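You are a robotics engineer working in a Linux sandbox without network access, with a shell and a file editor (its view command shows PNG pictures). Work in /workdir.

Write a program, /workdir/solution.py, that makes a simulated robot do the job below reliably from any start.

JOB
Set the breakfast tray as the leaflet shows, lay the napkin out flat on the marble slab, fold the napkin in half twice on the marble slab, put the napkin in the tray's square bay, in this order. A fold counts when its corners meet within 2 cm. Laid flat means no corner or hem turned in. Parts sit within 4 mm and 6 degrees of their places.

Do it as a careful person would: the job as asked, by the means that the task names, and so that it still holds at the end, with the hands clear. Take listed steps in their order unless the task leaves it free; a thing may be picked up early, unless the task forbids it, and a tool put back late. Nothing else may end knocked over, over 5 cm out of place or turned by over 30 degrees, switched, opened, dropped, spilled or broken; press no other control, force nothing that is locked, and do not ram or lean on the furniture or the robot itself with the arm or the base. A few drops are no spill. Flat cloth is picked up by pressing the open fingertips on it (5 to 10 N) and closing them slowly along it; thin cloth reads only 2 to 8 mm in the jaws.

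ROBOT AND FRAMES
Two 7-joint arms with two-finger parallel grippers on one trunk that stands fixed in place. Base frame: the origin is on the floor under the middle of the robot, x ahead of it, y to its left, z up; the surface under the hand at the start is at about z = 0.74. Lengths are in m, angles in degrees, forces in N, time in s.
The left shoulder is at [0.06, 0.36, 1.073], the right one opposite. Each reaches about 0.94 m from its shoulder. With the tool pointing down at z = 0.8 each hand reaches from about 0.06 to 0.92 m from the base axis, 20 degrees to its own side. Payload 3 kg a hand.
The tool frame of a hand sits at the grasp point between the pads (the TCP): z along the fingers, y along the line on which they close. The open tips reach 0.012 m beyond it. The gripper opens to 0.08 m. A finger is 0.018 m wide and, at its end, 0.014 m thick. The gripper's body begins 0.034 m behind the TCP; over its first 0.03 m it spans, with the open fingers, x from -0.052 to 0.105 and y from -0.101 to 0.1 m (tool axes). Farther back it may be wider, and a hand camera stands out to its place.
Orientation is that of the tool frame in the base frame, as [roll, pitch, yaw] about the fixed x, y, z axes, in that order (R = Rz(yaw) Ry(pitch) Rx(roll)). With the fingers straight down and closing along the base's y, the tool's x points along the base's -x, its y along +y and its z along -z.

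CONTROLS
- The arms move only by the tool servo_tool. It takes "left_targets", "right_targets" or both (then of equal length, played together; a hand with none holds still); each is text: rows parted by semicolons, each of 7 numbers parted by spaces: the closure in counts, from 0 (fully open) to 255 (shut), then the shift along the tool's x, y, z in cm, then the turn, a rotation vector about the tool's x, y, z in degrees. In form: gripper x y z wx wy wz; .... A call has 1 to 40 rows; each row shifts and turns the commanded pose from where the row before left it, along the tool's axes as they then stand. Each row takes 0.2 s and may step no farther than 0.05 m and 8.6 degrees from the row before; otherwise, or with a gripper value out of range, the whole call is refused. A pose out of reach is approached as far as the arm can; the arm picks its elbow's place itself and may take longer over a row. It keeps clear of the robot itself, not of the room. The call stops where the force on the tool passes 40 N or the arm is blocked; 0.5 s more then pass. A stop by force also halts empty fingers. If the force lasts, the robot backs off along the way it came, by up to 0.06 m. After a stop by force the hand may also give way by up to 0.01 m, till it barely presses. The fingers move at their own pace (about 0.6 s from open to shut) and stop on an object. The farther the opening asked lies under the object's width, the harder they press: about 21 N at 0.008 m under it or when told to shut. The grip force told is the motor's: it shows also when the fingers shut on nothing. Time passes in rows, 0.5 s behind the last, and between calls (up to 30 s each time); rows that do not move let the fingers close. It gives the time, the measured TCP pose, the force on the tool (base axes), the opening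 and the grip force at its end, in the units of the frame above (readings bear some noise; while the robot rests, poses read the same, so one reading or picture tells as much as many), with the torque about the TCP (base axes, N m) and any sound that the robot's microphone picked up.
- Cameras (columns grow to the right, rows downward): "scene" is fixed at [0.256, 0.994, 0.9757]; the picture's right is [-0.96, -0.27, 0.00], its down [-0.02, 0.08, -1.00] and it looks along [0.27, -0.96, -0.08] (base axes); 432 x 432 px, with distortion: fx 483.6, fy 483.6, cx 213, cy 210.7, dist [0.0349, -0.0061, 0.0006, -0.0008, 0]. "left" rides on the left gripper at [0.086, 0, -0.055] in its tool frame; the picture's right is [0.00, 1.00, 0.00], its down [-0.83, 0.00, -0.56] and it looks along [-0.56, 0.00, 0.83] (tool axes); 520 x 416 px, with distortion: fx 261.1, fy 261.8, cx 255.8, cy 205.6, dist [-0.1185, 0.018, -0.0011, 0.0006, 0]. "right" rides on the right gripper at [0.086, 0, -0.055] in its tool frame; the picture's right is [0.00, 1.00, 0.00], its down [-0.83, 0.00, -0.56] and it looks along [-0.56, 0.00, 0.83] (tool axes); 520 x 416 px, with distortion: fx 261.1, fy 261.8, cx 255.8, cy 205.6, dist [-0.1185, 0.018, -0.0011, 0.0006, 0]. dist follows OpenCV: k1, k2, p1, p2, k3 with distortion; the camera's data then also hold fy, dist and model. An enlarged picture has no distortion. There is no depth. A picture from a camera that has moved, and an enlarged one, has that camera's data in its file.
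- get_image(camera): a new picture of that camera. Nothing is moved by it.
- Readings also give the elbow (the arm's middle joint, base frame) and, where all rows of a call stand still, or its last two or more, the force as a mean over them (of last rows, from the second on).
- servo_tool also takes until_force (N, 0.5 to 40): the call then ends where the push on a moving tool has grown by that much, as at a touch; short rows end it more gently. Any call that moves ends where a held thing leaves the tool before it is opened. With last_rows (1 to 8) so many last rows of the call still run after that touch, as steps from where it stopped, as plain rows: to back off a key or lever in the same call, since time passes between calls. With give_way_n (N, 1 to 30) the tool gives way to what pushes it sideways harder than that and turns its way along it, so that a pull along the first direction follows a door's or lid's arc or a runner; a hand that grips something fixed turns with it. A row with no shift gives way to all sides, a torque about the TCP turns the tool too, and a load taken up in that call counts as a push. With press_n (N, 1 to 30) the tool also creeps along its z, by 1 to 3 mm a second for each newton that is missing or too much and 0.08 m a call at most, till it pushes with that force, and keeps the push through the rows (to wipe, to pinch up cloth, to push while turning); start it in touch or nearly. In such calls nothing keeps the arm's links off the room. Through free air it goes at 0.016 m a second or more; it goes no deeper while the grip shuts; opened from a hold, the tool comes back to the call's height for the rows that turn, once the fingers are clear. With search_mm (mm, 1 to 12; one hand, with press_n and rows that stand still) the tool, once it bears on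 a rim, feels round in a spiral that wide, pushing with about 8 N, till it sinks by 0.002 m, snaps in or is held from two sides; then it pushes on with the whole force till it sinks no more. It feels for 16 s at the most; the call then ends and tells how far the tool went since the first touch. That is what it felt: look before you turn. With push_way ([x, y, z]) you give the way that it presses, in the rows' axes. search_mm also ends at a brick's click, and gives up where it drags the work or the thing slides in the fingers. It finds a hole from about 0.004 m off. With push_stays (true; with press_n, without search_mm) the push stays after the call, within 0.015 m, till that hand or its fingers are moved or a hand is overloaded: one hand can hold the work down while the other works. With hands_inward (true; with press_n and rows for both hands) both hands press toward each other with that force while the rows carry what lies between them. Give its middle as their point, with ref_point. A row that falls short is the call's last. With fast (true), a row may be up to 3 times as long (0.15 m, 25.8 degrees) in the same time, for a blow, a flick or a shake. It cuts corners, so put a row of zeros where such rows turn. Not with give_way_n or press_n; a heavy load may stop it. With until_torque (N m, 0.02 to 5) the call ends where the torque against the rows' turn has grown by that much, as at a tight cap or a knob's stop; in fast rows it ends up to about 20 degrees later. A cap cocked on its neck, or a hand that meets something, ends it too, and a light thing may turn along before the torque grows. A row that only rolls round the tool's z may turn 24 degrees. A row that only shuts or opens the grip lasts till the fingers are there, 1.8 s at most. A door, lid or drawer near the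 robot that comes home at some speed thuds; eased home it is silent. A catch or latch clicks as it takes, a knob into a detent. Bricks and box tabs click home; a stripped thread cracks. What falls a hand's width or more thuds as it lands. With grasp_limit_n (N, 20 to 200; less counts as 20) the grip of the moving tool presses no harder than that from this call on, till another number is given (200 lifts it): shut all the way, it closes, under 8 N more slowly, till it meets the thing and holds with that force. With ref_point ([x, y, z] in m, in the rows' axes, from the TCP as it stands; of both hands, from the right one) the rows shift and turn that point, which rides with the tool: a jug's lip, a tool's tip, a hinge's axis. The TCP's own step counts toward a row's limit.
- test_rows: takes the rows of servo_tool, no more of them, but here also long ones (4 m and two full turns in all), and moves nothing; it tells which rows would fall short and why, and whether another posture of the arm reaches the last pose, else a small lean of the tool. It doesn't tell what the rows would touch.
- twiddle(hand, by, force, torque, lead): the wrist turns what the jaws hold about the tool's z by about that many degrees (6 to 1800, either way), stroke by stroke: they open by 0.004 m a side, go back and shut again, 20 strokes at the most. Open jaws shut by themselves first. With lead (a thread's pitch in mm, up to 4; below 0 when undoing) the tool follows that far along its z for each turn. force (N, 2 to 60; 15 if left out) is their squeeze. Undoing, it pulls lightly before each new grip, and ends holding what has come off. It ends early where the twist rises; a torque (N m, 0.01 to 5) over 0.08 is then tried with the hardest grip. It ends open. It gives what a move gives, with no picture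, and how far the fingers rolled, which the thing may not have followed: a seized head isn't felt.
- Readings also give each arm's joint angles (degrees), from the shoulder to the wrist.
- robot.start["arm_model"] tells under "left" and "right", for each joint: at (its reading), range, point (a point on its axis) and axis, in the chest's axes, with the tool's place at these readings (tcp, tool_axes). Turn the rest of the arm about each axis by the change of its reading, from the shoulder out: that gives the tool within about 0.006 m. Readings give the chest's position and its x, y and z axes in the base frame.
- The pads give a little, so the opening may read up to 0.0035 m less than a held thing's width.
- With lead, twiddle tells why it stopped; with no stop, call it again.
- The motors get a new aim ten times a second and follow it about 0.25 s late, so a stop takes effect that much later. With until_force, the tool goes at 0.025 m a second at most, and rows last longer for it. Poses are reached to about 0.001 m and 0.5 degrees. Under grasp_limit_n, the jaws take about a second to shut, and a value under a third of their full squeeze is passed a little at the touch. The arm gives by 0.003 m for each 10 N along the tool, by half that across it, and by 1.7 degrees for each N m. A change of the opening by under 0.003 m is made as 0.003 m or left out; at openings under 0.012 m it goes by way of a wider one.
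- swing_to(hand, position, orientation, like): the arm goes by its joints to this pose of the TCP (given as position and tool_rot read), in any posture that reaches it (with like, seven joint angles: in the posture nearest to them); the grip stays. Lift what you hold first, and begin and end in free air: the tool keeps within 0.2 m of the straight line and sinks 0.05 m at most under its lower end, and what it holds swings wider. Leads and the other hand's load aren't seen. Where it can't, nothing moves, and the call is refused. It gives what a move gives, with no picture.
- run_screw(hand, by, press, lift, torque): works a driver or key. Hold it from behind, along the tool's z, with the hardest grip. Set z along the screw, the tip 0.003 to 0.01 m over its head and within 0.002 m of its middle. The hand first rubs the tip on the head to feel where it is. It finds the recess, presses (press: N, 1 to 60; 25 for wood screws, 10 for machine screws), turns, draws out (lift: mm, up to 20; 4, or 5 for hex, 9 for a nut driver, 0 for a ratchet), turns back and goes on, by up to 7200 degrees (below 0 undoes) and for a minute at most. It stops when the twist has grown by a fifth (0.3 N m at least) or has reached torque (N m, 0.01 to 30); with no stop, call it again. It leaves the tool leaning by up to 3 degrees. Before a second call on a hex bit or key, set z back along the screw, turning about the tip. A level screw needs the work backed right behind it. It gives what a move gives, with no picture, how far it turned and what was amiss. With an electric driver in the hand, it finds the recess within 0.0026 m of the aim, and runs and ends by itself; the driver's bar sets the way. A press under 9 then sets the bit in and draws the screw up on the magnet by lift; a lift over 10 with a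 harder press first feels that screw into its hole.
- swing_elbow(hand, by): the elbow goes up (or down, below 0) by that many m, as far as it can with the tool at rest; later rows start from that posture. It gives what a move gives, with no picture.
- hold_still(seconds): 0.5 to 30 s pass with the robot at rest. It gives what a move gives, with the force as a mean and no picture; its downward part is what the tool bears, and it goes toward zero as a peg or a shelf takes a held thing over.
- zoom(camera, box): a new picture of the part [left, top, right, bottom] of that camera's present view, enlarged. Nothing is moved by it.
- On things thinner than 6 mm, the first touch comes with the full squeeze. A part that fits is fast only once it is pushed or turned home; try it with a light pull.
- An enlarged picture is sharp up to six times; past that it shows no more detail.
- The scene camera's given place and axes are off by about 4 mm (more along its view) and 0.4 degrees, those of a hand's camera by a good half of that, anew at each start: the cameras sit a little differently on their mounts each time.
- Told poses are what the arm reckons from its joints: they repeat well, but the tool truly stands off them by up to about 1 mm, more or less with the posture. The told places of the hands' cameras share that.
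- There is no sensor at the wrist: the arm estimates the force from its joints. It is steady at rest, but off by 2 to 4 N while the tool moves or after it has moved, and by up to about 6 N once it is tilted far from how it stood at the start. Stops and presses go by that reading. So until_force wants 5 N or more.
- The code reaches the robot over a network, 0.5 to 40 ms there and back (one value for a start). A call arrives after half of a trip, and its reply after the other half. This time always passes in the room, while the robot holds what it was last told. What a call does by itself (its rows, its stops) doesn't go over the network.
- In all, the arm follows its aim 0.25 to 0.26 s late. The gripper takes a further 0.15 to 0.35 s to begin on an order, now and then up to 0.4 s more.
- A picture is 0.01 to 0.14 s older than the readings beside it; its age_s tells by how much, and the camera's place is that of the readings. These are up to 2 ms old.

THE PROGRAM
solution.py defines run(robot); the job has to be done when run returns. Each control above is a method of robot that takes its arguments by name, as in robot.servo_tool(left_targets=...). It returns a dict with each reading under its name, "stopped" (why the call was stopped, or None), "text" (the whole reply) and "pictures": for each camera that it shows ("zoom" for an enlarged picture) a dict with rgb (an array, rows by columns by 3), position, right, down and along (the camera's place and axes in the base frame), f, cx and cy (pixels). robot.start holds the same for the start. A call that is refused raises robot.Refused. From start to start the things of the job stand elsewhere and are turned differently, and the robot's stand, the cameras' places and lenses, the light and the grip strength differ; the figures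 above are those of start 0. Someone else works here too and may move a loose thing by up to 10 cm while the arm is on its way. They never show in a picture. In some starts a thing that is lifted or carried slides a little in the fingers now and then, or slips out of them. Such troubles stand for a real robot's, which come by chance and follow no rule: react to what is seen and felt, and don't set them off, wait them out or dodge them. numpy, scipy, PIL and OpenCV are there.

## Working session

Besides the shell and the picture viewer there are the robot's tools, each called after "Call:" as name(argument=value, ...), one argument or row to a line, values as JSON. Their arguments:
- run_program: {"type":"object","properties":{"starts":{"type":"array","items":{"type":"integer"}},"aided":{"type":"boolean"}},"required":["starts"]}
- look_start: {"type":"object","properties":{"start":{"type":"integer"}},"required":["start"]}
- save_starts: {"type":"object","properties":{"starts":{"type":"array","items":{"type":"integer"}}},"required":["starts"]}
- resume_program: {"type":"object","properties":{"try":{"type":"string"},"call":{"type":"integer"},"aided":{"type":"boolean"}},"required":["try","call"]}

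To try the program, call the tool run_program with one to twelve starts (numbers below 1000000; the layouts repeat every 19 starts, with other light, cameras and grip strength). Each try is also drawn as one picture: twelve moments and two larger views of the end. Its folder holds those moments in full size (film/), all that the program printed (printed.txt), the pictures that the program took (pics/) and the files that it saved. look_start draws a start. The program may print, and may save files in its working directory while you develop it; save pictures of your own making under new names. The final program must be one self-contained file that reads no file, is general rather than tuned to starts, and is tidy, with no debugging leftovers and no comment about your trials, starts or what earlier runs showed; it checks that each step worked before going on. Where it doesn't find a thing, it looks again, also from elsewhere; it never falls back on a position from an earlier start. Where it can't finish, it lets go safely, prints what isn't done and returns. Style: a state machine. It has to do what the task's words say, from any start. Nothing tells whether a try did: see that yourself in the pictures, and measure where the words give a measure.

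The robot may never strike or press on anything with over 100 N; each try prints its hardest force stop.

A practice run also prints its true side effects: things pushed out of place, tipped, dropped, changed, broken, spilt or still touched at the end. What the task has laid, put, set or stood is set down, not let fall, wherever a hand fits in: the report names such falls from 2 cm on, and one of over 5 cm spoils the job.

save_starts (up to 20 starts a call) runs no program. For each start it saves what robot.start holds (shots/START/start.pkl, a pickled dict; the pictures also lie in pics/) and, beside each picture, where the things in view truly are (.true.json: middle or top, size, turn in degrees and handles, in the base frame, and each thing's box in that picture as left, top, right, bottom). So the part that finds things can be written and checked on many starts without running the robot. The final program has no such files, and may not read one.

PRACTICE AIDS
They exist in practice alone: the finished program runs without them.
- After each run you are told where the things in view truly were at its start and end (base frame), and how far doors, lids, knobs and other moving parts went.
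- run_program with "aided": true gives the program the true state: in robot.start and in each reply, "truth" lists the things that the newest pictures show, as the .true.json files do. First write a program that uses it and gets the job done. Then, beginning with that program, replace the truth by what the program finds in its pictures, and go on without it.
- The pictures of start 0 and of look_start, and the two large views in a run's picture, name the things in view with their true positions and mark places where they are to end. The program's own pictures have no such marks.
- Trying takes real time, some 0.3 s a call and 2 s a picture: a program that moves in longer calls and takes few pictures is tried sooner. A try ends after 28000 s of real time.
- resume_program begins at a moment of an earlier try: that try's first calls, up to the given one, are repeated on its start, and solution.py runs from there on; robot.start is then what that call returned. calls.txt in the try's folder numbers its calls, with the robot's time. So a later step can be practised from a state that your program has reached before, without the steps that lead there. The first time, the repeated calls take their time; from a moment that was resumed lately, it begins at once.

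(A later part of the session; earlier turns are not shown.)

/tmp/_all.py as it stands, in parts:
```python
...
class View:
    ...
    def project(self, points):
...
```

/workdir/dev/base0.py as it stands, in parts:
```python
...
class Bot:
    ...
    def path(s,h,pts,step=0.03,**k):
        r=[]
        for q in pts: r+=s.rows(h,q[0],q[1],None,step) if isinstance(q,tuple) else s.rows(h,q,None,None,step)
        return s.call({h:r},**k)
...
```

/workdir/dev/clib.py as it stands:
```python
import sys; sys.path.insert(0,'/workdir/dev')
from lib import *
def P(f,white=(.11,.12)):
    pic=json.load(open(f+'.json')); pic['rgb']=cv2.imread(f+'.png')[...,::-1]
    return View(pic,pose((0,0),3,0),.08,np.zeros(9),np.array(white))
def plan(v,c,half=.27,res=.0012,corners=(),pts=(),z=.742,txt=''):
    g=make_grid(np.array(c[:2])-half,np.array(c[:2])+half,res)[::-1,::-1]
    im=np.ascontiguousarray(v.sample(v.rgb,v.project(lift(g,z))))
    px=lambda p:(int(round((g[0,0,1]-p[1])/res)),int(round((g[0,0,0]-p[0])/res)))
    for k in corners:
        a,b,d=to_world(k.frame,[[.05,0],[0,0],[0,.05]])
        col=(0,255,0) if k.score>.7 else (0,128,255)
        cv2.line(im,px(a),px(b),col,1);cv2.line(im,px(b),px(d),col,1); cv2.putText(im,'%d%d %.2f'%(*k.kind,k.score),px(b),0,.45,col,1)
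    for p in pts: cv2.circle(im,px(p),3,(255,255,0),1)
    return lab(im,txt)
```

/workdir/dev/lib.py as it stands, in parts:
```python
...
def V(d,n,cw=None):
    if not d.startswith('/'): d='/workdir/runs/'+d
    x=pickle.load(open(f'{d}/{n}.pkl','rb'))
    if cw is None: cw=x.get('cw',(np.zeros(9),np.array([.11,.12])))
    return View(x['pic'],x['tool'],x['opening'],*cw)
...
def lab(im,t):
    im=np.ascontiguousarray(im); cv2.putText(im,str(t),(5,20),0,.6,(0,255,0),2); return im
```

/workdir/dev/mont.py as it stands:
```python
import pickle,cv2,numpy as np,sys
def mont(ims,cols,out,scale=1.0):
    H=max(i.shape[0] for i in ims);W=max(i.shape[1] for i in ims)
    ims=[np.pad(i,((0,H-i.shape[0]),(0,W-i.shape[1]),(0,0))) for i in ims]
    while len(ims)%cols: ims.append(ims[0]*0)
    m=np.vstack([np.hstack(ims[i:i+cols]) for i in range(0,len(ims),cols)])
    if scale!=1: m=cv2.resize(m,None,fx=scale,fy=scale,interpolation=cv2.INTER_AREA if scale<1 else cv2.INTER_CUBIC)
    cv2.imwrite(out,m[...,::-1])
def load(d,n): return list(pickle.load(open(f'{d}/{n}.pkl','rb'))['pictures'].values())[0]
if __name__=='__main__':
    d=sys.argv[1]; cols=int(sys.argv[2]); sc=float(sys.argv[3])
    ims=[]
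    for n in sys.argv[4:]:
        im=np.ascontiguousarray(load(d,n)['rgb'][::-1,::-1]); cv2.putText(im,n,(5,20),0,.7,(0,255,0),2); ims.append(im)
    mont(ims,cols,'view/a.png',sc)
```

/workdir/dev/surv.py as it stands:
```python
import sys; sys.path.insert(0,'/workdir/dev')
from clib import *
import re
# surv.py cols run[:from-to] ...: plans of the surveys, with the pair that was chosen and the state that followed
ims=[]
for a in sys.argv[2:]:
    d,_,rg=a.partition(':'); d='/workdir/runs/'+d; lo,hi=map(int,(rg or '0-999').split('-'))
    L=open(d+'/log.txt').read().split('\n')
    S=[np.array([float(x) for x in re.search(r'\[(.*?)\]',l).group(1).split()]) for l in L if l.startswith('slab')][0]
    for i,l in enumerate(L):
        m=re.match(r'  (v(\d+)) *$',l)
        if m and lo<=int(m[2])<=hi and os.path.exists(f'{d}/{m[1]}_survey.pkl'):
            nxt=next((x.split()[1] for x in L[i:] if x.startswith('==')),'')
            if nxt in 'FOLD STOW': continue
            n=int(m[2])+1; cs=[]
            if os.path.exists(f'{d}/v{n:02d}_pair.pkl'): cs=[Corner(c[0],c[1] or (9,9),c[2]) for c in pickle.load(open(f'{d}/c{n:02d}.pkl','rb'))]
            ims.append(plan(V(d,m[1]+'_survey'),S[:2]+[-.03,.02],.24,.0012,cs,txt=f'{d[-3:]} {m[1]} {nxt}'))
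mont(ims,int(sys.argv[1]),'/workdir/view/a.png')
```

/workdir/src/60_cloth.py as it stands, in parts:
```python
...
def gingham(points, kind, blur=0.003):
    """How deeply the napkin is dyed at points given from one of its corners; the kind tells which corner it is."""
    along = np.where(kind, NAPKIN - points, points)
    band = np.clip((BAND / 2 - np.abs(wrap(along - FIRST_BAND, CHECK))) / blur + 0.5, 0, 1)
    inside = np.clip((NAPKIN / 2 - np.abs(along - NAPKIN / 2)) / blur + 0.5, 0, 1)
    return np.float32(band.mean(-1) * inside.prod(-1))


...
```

```bash
cd /workdir; c() { cut -c1-190 | sed 's/array//g;s/np.float64//g;s/np.float32//g'; }; echo 207; grep -n -B6 -A3 "SHORT" runs/058_start207/log.txt | c; grep -n -i "force\|stop" runs/058_start207/calls.txt | grep -iv "until_force=5\|press_n" | head; echo 208; grep -A16 "^PAIRS FOLD1" runs/058_start208/log.txt | c; echo 201;  grep -A34 "^PAIRS FOLD1" runs/058_start201/log.txt | c; echo 190; awk '/^PAIRS FOLD1/{f=1} f' runs/058_start190/log.txt | grep -E "^==|^NAP|intool|  end|follow|joints|Trouble" | head -50 | c
```

```text
207
16-  survey egg rest [0.5602 0.3701 0.74  ] 0.36
17-  elbow left [19.0, 4.4, 9.6, 146.3, -27.3, 42.4, -39.2] 72.0 -> [19.0, 4.4, 9.6, 146.3, -27.3, 42.4, -39.2] 72.8 [ 0.3 -0.2 -0.1 -0.2 -0.3 -0.1]
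18-  elbow left [16.6, 10.1, 6.1, 138.3, -28.8, 43.2, -44.3] 82.8 -> [16.6, 10.1, 6.1, 138.3, -28.8, 43.2, -44.3] 83.6 [-0.1 -0.5 -0.3 -0.2 -0.3 -0.1]
19-  elbow left [15.4, 34.3, 5.2, 99.6, -26.2, 56.1, -53.7] 94.5 -> [15.3, 34.3, 5.2, 99.6, -26.2, 56.1, -53.7] 95.3 [ 0.4 -0.9 -0.7 -0.2 -0.3 -0.1]
20-sweep the left hand was stopped on its way (stopped in row 17 (left hand): the force on the tool passed its limit at 71 N (the readings are from after the stop); the commanded pose is now
21-== READ_NAPKIN 107.5
22:SHORT left [ 0.0019 -0.0027  0.017  -0.1134  0.9031  1.6983] [0.42 0.56 1.07 0.   0.   0.  ] ['left_joint angles: [-12.6, -24.5, -14.1, 140.5, -8.1, 64.8, -21.9]']
23-Trouble while looking at the napkin: the left hand was stopped on its way (fell short).
24-== FREE_NAPKIN 114.6
25-NAP FREE_NAPKIN0 [[0.622, 0.049, 0.741], [0.648, -0.031, 0.758], [0.57, -0.116, 0.741], [0.498, 0.133, 0.741]] 0.34 0.792
208
PAIRS FOLD1 4/4 8/8 307/307 310/310 315/315 318/318 z [1. 1. 1. 2.]
== READ_NAPKIN 626.4
  v42
  sheet (([ -0.0397,   0.0182, -90.0301]), ([0.3315, 0.1605]), (0.943))
  tips [(0.94), (0.95)]
  even 0.88
  even 0.77
  meet 28.0 [161. 332.]
== OFFER 637.0
  end [-0.1297  0.1828] [-0.1283 -0.1467]
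  elbow right [3.8, 25.6, 26.7, 127.6, -21.6, 31.1, -43.0] 643.3 -> [13.9, 23.8, 17.0, 128.0, -13.1, 29.8, -48.9] 644.4 [ 0.7 -1.   0.1 -0.3  0.2  0.2]
  drag None [0.7317 0.1209 0.3   ] [ 0.6678  0.2427 -0.4   ] [-0.4  0.5  4.4] [1.  1.6 4.4]
NAP OFFER0 [[0.516, -0.101, 0.741], [0.525, 0.215, 0.741], [0.526, 0.217, 0.741], [0.515, -0.093, 0.742]] 0.49 0.754
PAIRS OFFER0 2/2 8/8 308/308 310/310 316/316 318/318 z [1. 1. 1. 2.]
== READ_NAPKIN 661.8
  v44
  sheet (([ -0.1455,   0.0167, -90.0301]), ([0.3285, 0.153 ]), (0.948))
201
PAIRS FOLD1 8/8 14/9 313/313 317/317 320/320 324/324 z [12.  1.  5.  7.]
== READ_NAPKIN 509.2
  elbow right [-1.4, -0.5, 28.5, 113.1, 4.6, 76.3, 25.7] 520.4 -> [-1.4, -0.6, 28.5, 113.1, 4.6, 76.3, 25.7] 521.2 [-1.   0.4 -0.6 -0.1 -0.3 -0.2]
  v39
  sheet (([ -0.0371,   0.052 , -87.0285]), ([0.3297, 0.1628]), (0.924))
  tips [(0.87), (0.92)]
  even 0.79
  even 0.9
  meet 6.0 [163. 330.]
  v40 99 0.83 (0.580 0.102 -178) 99 0.82 (0.425 0.101 -90)
== OFFER 521.2
  end [0.0373 0.2131] [-0.1175  0.2128]
  elbow right [5.0, 25.0, 27.4, 129.0, -22.9, 30.5, 96.7] 525.5 -> [19.1, 22.7, 14.0, 129.6, -11.4, 28.7, 88.7] 526.6 [ 0.6 -0.4 -0.8  0.1 -0.  -0.1]
  slide None [ 0.4641 -0.0662  0.7541 46.1999  0.003  -0.1414]
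NAP OFFER1 [[0.616, 0.019, 0.75], [0.623, 0.015, 0.741], [0.333, 0.038, 0.744], [0.334, 0.029, 0.746]] 0.48 0.761
PAIRS OFFER1 9/9 12/8 282/282 284/284 289/289 291/291 z [10.  1.  4.  6.]
== READ_NAPKIN 538.0
  elbow right [-11.9, -0.4, 39.0, 113.1, 4.7, 76.4, 25.3] 542.4 -> [-11.9, -0.4, 39.0, 113.1, 4.7, 76.4, 25.3] 543.2 [0. 0. 0. 0. 0. 0.]
  v42
  sheet (([-0.0686,  0.051 , -2.1611]), ([0.3091, 0.1708]), (0.878))
  follow [ 4.68   15.36   -6.2883] 0.17
== MIDDLE 543.2
  elbow right [0.0, 32.4, 29.8, 117.6, -26.6, 36.4, 49.2] 546.5 -> [6.9, 30.5, 22.8, 118.0, -20.0, 34.9, 44.9] 547.5 [ 1.2  0.9  0.5 -0.2  0.2 -0.1]
  slide None [ 0.6271 -0.0677  0.754   1.5    -0.     -0.    ]
NAP MIDDLE1 [[0.667, 0.018, 0.747], [0.673, 0.015, 0.741], [0.35, 0.002, 0.744], [0.354, -0.006, 0.747]] 0.5 0.752
PAIRS MIDDLE1 9/7 9/9 314/314 317/317 320/320 323/323 z [7. 1. 4. 7.]
== READ_NAPKIN 555.0
  elbow right [-0.7, -0.5, 27.5, 113.3, 5.1, 76.1, 25.3] 559.0 -> [-0.7, -0.5, 27.5, 113.3, 5.1, 76.1, 25.3] 559.8 [-0.3 -0.4 -2.3 -0.1  0.2 -0. ]
  v44
  sheet (([-0.0276,  0.0378,  3.8604]), ([0.3308, 0.1635]), (0.919))
  tips [(0.87), (0.9)]
  even 0.84
  even 0.86
  meet 29.0 [164. 331.]
== SPREAD 559.8
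190
== READ_NAPKIN 538.0
== OFFER 549.2
  end [0.0516 0.2035] [-0.1059  0.211 ]
NAP OFFER1 [[0.573, 0.063, 0.744], [0.571, 0.074, 0.746], [0.255, 0.059, 0.752], [0.266, 0.048, 0.74]] 0.49 0.753
== READ_NAPKIN 565.2
  follow [-3.     -6.48    2.1345] 0.91
  end [-0.243   0.1173] [-0.2371 -0.0403]
== OFFER 570.5
  end [-0.243   0.1173] [-0.2371 -0.0403]
NAP OFFER1 [[0.572, 0.062, 0.744], [0.57, 0.072, 0.745], [0.252, 0.068, 0.746], [0.264, 0.055, 0.74]] 0.49 0.753
== READ_NAPKIN 591.9
  follow [-1.2    2.16   0.061] 0.87
  end [-0.2453  0.126 ] [-0.2451 -0.0317]
== FOLD 604.5
  joints -20 [15.3, 18.0, 25.3, 152.0, -118.5, 17.3, 64.5] [28.0, 19.1, 17.5, 148.1, -109.3, 15.8, 61.6] None
NAP under [[0.572, 0.062, 0.744], [0.57, 0.072, 0.745], [0.268, 0.067, 0.766], [0.267, 0.058, 0.749]] 0.48 0.767
NAP shut [[0.57, 0.057, 0.744], [0.568, 0.067, 0.745], [0.261, 0.066, 0.766], [0.259, 0.054, 0.747]] 0.49 0.766
  intool left 0.0019 [20.5  0.  -4. ] [10.6 -8.7 14.3]
  intool right 0.0024
Trouble while folding the napkin: the napkin's end was not well caught.
== FREE_NAPKIN 628.4
NAP FREE_NAPKIN1 [[0.566, 0.058, 0.744], [0.564, 0.069, 0.744], [0.251, 0.069, 0.723], [0.264, 0.059, 0.717]] 0.48 0.753
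== READ_NAPKIN 645.9
  follow [-8.52    1.2    -0.8538] 0.88
  end [-0.2526  0.1273] [-0.2548 -0.0304]
== FOLD 652.4
  joints -20 [15.5, 18.1, 25.2, 151.8, -117.5, 17.0, 64.0] [28.0, 19.3, 17.3, 148.0, -109.8, 15.7, 62.0] None
NAP under [[0.565, 0.058, 0.745], [0.564, 0.069, 0.745], [0.274, 0.061, 0.781], [0.264, 0.061, 0.762]] 0.49 0.781
NAP shut [[0.566, 0.058, 0.744], [0.564, 0.069, 0.744], [0.258, 0.062, 0.776], [0.263, 0.06, 0.76]] 0.49 0.776
  intool left 0.0022 [ 15.   -0.5 -13.7] [14.8 -1.3  3.2]
  intool right 0.0
Trouble while folding the napkin: the napkin's end was not well caught.
== FREE_NAPKIN 676.5
NAP FREE_NAPKIN1 [[0.561, 0.061, 0.745], [0.559, 0.071, 0.745], [0.249, 0.07, 0.72], [0.262, 0.061, 0.718]] 0.48 0.753
== READ_NAPKIN 694.2
  follow [-4.2     1.32    0.8538] 0.85
  end [-0.258   0.1286] [-0.2578 -0.0291]
== OFFER 700.8
  end [-0.258   0.1286] [-0.2578 -0.0291]
NAP OFFER1 [[0.599, 0.053, 0.744], [0.598, 0.064, 0.744], [0.281, 0.07, 0.751], [0.285, 0.064, 0.748]] 0.51 0.752
== READ_NAPKIN 722.7
  follow [-1.2     4.8    -1.5857] 0.83
  end [-0.218   0.1286] [-0.2223 -0.029 ]
== OFFER 735.0
  end [-0.218   0.1286] [-0.2223 -0.029 ]
NAP OFFER1 [[0.575, 0.052, 0.745], [0.574, 0.063, 0.745], [0.252, 0.065, 0.742], [0.255, 0.058, 0.741]] 0.5 0.752
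== READ_NAPKIN 756.3
  follow [-1.2   -0.48  -0.122] 0.82
  end [-0.245   0.1234] [-0.2454 -0.0343]
== FOLD 768.9
```

```bash
cd /workdir; python3 dev/surv.py 8 058_start192:0-70 058_start195:0-32 058_start203:0-40 058_start201:0-30
```

```text
(no output)
```

View /workdir/view/a.png

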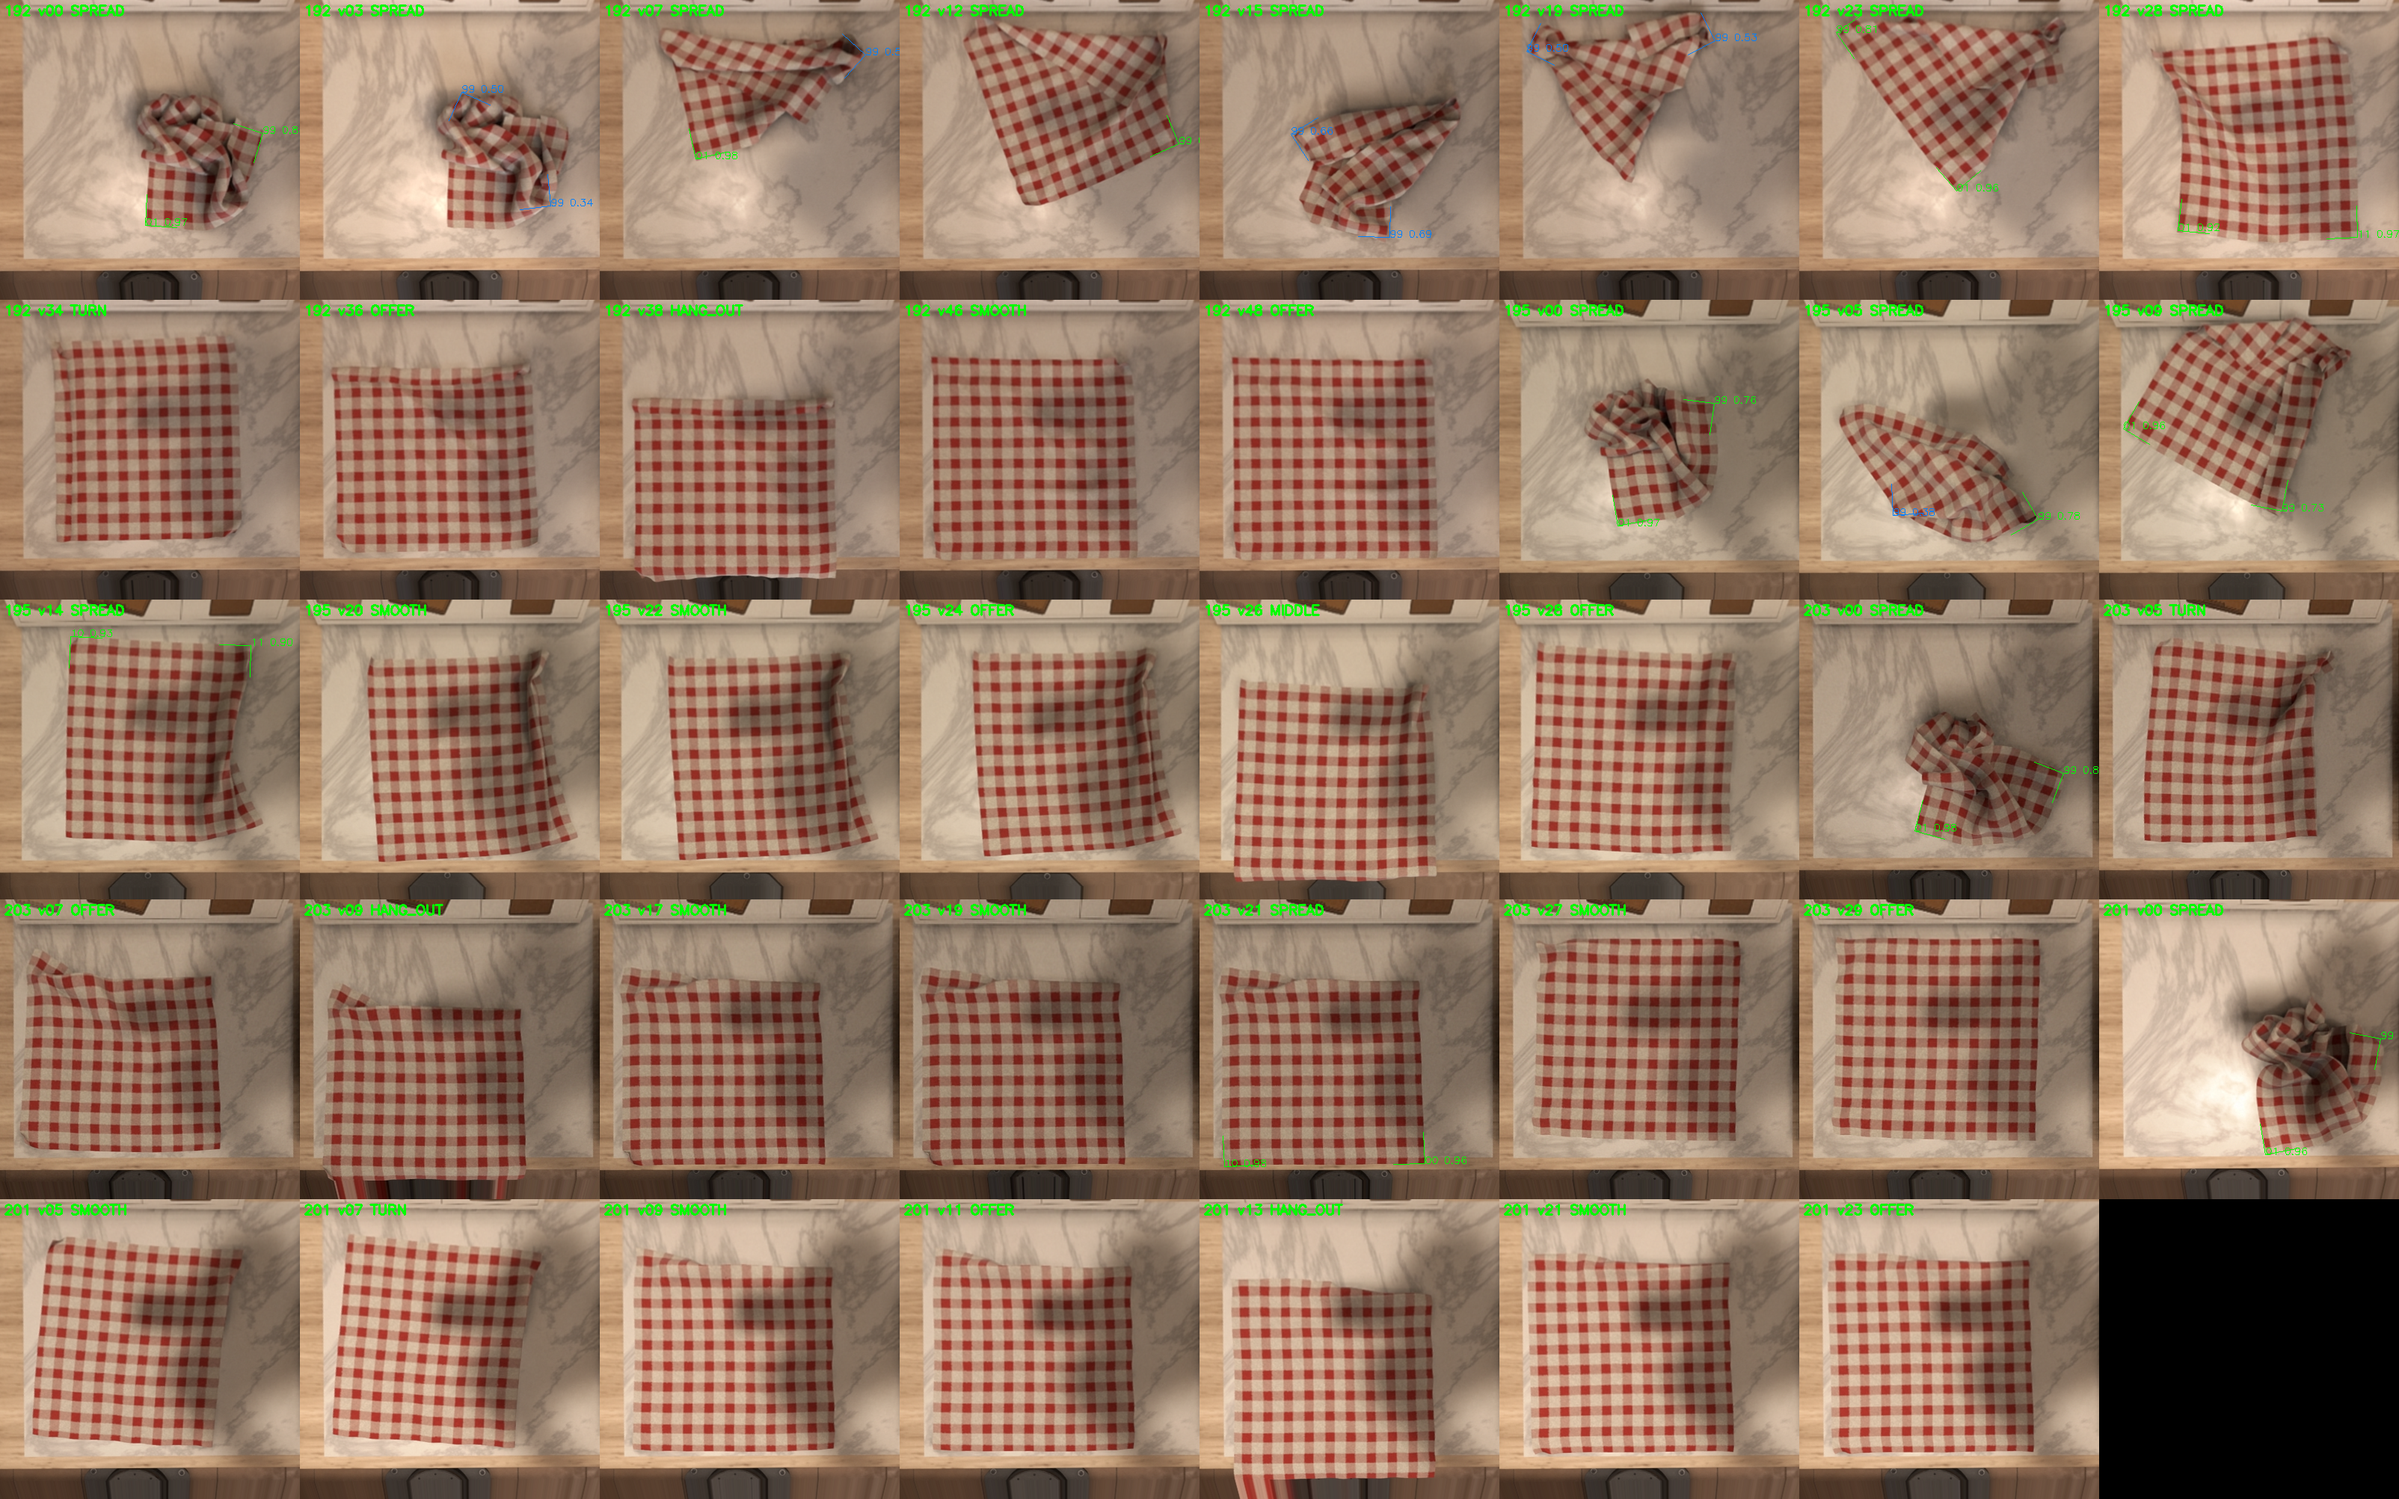

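```bash
cd /workdir; cat dev/lib.py | head -40; grep -n "def intool" -A16 solution.py; grep -n "def fingers" -A14 solution.py;  grep -n "def note" -A12 solution.py; ls runs/058_start194 | tr '\n' ' '; awk '/^== FOLD/{n++} n==2' runs/058_start194/log.txt | head -30 | cut -c1-200
```

```text
import sys,pickle,glob,os,json,time
import numpy as np, cv2
sys.path.insert(0,'/workdir/dev')
from mont import mont
np.set_printoptions(precision=4, suppress=True, linewidth=200)
def source(upto='9'):
    g={}
    src='\n\n'.join(open(f).read() for f in sorted(glob.glob('/workdir/src/*.py')) if os.path.basename(f)<upto+'~')
    open('/tmp/_all.py','w').write(src)
    exec(compile(src,'/tmp/_all.py','exec'),g)
    return g
G=source()
globals().update({k:v for k,v in G.items() if not k.startswith('__')})
def V(d,n,cw=None):
    if not d.startswith('/'): d='/workdir/runs/'+d
    x=pickle.load(open(f'{d}/{n}.pkl','rb'))
    if cw is None: cw=x.get('cw',(np.zeros(9),np.array([.11,.12])))
    return View(x['pic'],x['tool'],x['opening'],*cw)
NM={'blue coffee beaker':'beaker','small honey pot':'honey pot','yellow egg cup':'egg cup','boiled egg':'egg','salt shaker':'salt shaker','pepper shaker':'pepper shaker','green butter pot':'butter pot','wooden egg rest':'egg rest'}
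def up(im): return np.ascontiguousarray(im[::-1,::-1])
def lab(im,t):
    im=np.ascontiguousarray(im); cv2.putText(im,str(t),(5,20),0,.6,(0,255,0),2); return im
2689:def intool(n, tag):
2690-    a = n.arms; T = snap(a.robot, tag)
2691-    for h in HANDS if T is not None else ():
2692-        m = a.measured(h); r = (T - m[:3]) @ axes(m) * 1000
2693-        print('  intool', h, a.opening(h), *[np.round(x, 1) for x in r if norm(x) < 45])
2694-NM={'blue coffee beaker':'beaker','small honey pot':'honey pot','yellow egg cup':'egg cup','boiled egg':'egg','salt shaker':'salt shaker','pepper shaker':'pepper shaker','green butter pot':'butter pot','wooden egg rest':'egg rest'}
2695-def truth(robot, name):
2696-    r = robot.get_image(camera='scene')
2697-    for t in r.get('truth', []):
2698-        if NM.get(t['name']) == name: print('  TRUTH', {k: v for k, v in t.items() if k != 'box'})
2678:def fingers(n, hand, tag):
2679-    a = n.arms; t = a.measured(hand)
2680-    note(a.zoom(hand, t[:3] + box_points((-.01, .01), (-.03, .03), (-.01, .03)) @ axes(t).T), (), tag)
2681-def report(robot, tag):
2682-    T = snap(robot, tag)
2683-    if T is not None:
2684-        pairs = sorted((norm(T[i] - T[j]) * 1000, norm((T[i] - T[j])[:2]) * 1000) for i in range(4) for j in range(i))
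2685-        print('PAIRS', tag, ' '.join('%.0f/%.0f' % p for p in pairs), 'z', np.round((T[:, 2] - TABLE) * 1000))
2686-def watch(job, state):
2687-    if state.name in 'SPREAD SMOOTH TURN HANG_OUT MIDDLE OFFER FOLD STOW CENTRE FREE_NAPKIN'.split():
2688-        report(job.arms.robot, state.name + str(job.napkin.folds or 0))
2689-def intool(n, tag):
2690-    a = n.arms; T = snap(a.robot, tag)
2691-    for h in HANDS if T is not None else ():
2692-        m = a.measured(h); r = (T - m[:3]) @ axes(m) * 1000
1849:    def note_near_end(self):
1850-        """Notes the end of the flat or folded napkin that is to be lifted next."""
1851-        if self.folds == 0:
1852-            corners = [self.open_corner(False, hand) for hand in HANDS]
1853-        else:
1854-            corners = [fit_corner(self.view, sheet_corner(self.sheet, False, hand), 0.009, 5) for hand in HANDS]
1855-        note(self.view, corners, "end")  #dev
1856-        self.end = end_between(self.view, *(corner.frame[:2] for corner in corners), self.top)
1857-
1858-    def follows_end(self):
1859-        self.end = self.end and follow_end(self.view, self.end, self.top)
1860-        return self.end is not None
1861-
--
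2675:def note(view, corners=(), tag='c'):
2676-    n = next(_SEQ); keep(f'v{n:02d}_{tag}', view); _pk.dump([tuple(c) for c in corners], open(f'c{n:02d}.pkl', 'wb'))
2677-    print(f'  v{n:02d}', *['%d%d %.2f (%.3f %.3f %.0f)' % (*(c.kind or (9, 9)), c.score, *c.frame) for c in corners])
2678-def fingers(n, hand, tag):
2679-    a = n.arms; t = a.measured(hand)
2680-    note(a.zoom(hand, t[:3] + box_points((-.01, .01), (-.03, .03), (-.01, .03)) @ axes(t).T), (), tag)
2681-def report(robot, tag):
2682-    T = snap(robot, tag)
2683-    if T is not None:
2684-        pairs = sorted((norm(T[i] - T[j]) * 1000, norm((T[i] - T[j])[:2]) * 1000) for i in range(4) for j in range(i))
2685-        print('PAIRS', tag, ' '.join('%.0f/%.0f' % p for p in pairs), 'z', np.round((T[:, 2] - TABLE) * 1000))
2686-def watch(job, state):
2687-    if state.name in 'SPREAD SMOOTH TURN HANG_OUT MIDDLE OFFER FOLD STOW CENTRE FREE_NAPKIN'.split():
c00.pkl c01.pkl c02.pkl c05.pkl c07.pkl c08.pkl c10.pkl c13.pkl c14.pkl c17.pkl c18.pkl c20.pkl c21.pkl c23.pkl c24.pkl c26.pkl c28.pkl c31.pkl c32.pkl c35.pkl c36.pkl c38.pkl c39.pkl c41.pkl c42.pkl c44.pkl c47.pkl c53.pkl calls.txt film film.png log.txt pics printed.txt s03_taut.png s04_SPREAD0.png s06_SMOOTH0.png s09_OFFER0.png s11_under.png s12_shut.png s15_taut.png s16_k1.png s19_end.png s22_FOLD1.png s25_OFFER1.png s27_OFFER1.png s29_under.png s30_shut.png s33_taut.png s34_k1.png s37_end.png s40_FOLD2.png s43_OFFER2.png s45_under.png s46_shut.png s48_stow.png s49_stow.png s50_stow.png s51_stow.png s52_STOW2.png solution.py v00_survey.pkl v01_pair.pkl v02_c.pkl v05_survey.pkl v07_survey.pkl v08_end.pkl v10_survey.pkl v13_shut.pkl v14_shut.pkl v17_k1.pkl v18_k1.pkl v20_end.pkl v21_end.pkl v23_survey.pkl v24_end.pkl v26_survey.pkl v28_survey.pkl v31_shut.pkl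 v32_shut.pkl v35_k1.pkl v36_k1.pkl v38_end.pkl v39_end.pkl v41_survey.pkl v42_end.pkl v44_survey.pkl v47_shut.pkl v53_survey.pkl == FOLD 340.0
  SWING right [  0.3899  -0.0564   0.8704  89.9731   0.0906 -30.1   ] [31.4, 4.6, 9.2, 149.6, -84.5, 19.7, 30.5]
  SWING left [  0.3895   0.2628   0.8701 -90.1376  15.9748 -30.0739] [-7.7, -10.3, 24.6, 166.3, -95.4, 19.3, 18.7]
  joints -30 [34.6, 25.3, 17.9, 136.7, -103.3, 26.4, 58.1] [-0.7, 14.3, 29.9, 157.2, -142.3, 24.5, 77.8] None
NAP under [[0.326, 0.174, 0.775], [0.63, 0.18, 0.75], [0.622, 0.184, 0.75], [0.317, 0.174, 0.765]] 0.49 0.775
NAP shut [[0.311, 0.177, 0.767], [0.624, 0.179, 0.75], [0.616, 0.183, 0.75], [0.313, 0.175, 0.763]] 0.48 0.767
  intool left 0.0022 [10.2  0.9 -6. ] [ 8.7  0.6 -1.4]
  intool right 0.0022
  v31
  v32
  carry (array([  0.365 ,   0.1664,   0.9002, -89.9604]), 0.0022) (array([ 0.3641,  0.0341,  0.8993, 89.8009]), 0.0022) 
  taut 0.06532773866247119 0.0709534530519833 0.16227391287572995 -0.004829327412559059 [ 0.4 -3.5 -1.1] [ 1.5  4.2 -0.3]
NAP taut [[0.364, 0.182, 0.905], [0.597, 0.18, 0.75], [0.59, 0.183, 0.75], [0.365, 0.179, 0.901]] 0.37 0.905
  intool left 0.0024 [10.1 -0.6 -6.2] [ 7.6 -0.4 -1.8]
  intool right 0.0022
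  carry (array([  0.4479,   0.1699,   0.8772, -89.9746]), 0.0024) (array([ 0.4467,  0.0306,  0.8773, 89.8921]), 0.0022) 
  carry (array([  0.5037,   0.1698,   0.8273, -89.9693]), 0.0024) (array([ 0.5021,  0.0311,  0.8268, 90.3693]), 0.0022) 
NAP k1 [[0.502, 0.18, 0.833], [0.597, 0.179, 0.75], [0.59, 0.183, 0.75], [0.503, 0.178, 0.829]] 0.28 0.833
  v35 99 0.83 (0.598 0.176 -187)
  v36 99 0.80 (0.593 0.027 92)
  carry (array([  0.5523,   0.162 ,   0.7899, -92.1103]), 0.0024) (array([ 0.5453,  0.0245,  0.7906, 87.8107]), 0.0022) 
  carry (array([  0.5786,   0.1611,   0.7649, -92.1052]), 0.0024) (array([ 0.5723,  0.0221,  0.7652, 87.7108]), 0.0022) 
NAP end [[0.579, 0.172, 0.771], [0.601, 0.181, 0.745], [0.593, 0.185, 0.743], [0.578, 0.169, 0.767]] 0.26 0.771
  intool left 0.0024 [10.2 -0.  -7.2] [22.7 21.7 17.6] [26.6 13.5 19.2] [ 7.6 -0.9 -2.9]
  intool right 0.0022
  v38 99 0.89 (0.600 0.181 -181)
  v39 99 0.86 (0.596 0.011 87)
  drawn [2, 4]
NAP FOLD2 [[0.607, 0.172, 0.741], [0.6, 0.182, 0.742], [0.593, 0.186, 0.742], [0.601, 0.168, 0.749]] 0.26 0.754
PAIRS FOLD2 8/8 11/7 12/12 16/14 20/20 21/20 z [1. 2. 2. 9.]
```

```bash
cd /workdir; cat > dev/inhand.py <<'E'
import sys; sys.path.insert(0,'/workdir/dev')
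from clib import *
import re
def cases(runs,fold):
    for d in sorted(x for a in runs for x in glob.glob('/workdir/runs/%s*'%a)):
        try: L=open(d+'/log.txt').read().split('\n')
        except OSError: continue
        for i,l in enumerate(L):
            if l.startswith('== FOLD '):
                blk=[]
                for x in L[i+1:]:
                    if x.startswith('=='): break
                    blk.append(x)
                T={}
                for x in blk:
                    m=re.match(r'NAP (\S+) (\[\[.*\]\])',x)
                    if m: T.setdefault(m[1],np.array(eval(m[2])))
                if 'FOLD%d'%fold not in T: continue
                vs=[x.split()[0] for x in blk if re.match(r'  v\d+',x)]
                files={}
                for v in vs:
                    f=glob.glob(f'{d}/{v}_*.pkl')
                    if f: files.setdefault(f[0].split('_')[-1][:-4],[]).append(os.path.basename(f[0])[:-4])
                yield d,T,files,blk
if __name__=='__main__':
    ims=[]
    for d,T,files,blk in cases(sys.argv[4:],int(sys.argv[3])):
        for tag in sys.argv[2].split(','):
            v=V(d,files[tag][tag=='shut']); im=np.ascontiguousarray(v.rgb.copy())
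            if tag!='shut': im=cv2.resize(im[130:,100:420],None,fx=1.6,fy=1.6,interpolation=cv2.INTER_CUBIC)
            for p in v.project(T[tag]):
                if tag!='shut': p=(p-[100,130])*1.6
                cv2.circle(im,tuple(int(x) for x in p),3,(0,255,255),-1)
            ims.append(lab(cv2.resize(im,(512,456)),d[-12:]+tag))
    mont(ims,int(sys.argv[1]),'/workdir/view/a.png')
E
python3 dev/inhand.py 3 shut,k1,end 2 058_start194 058_start195 058_start203 058_start196
```

```text
(no output)
```

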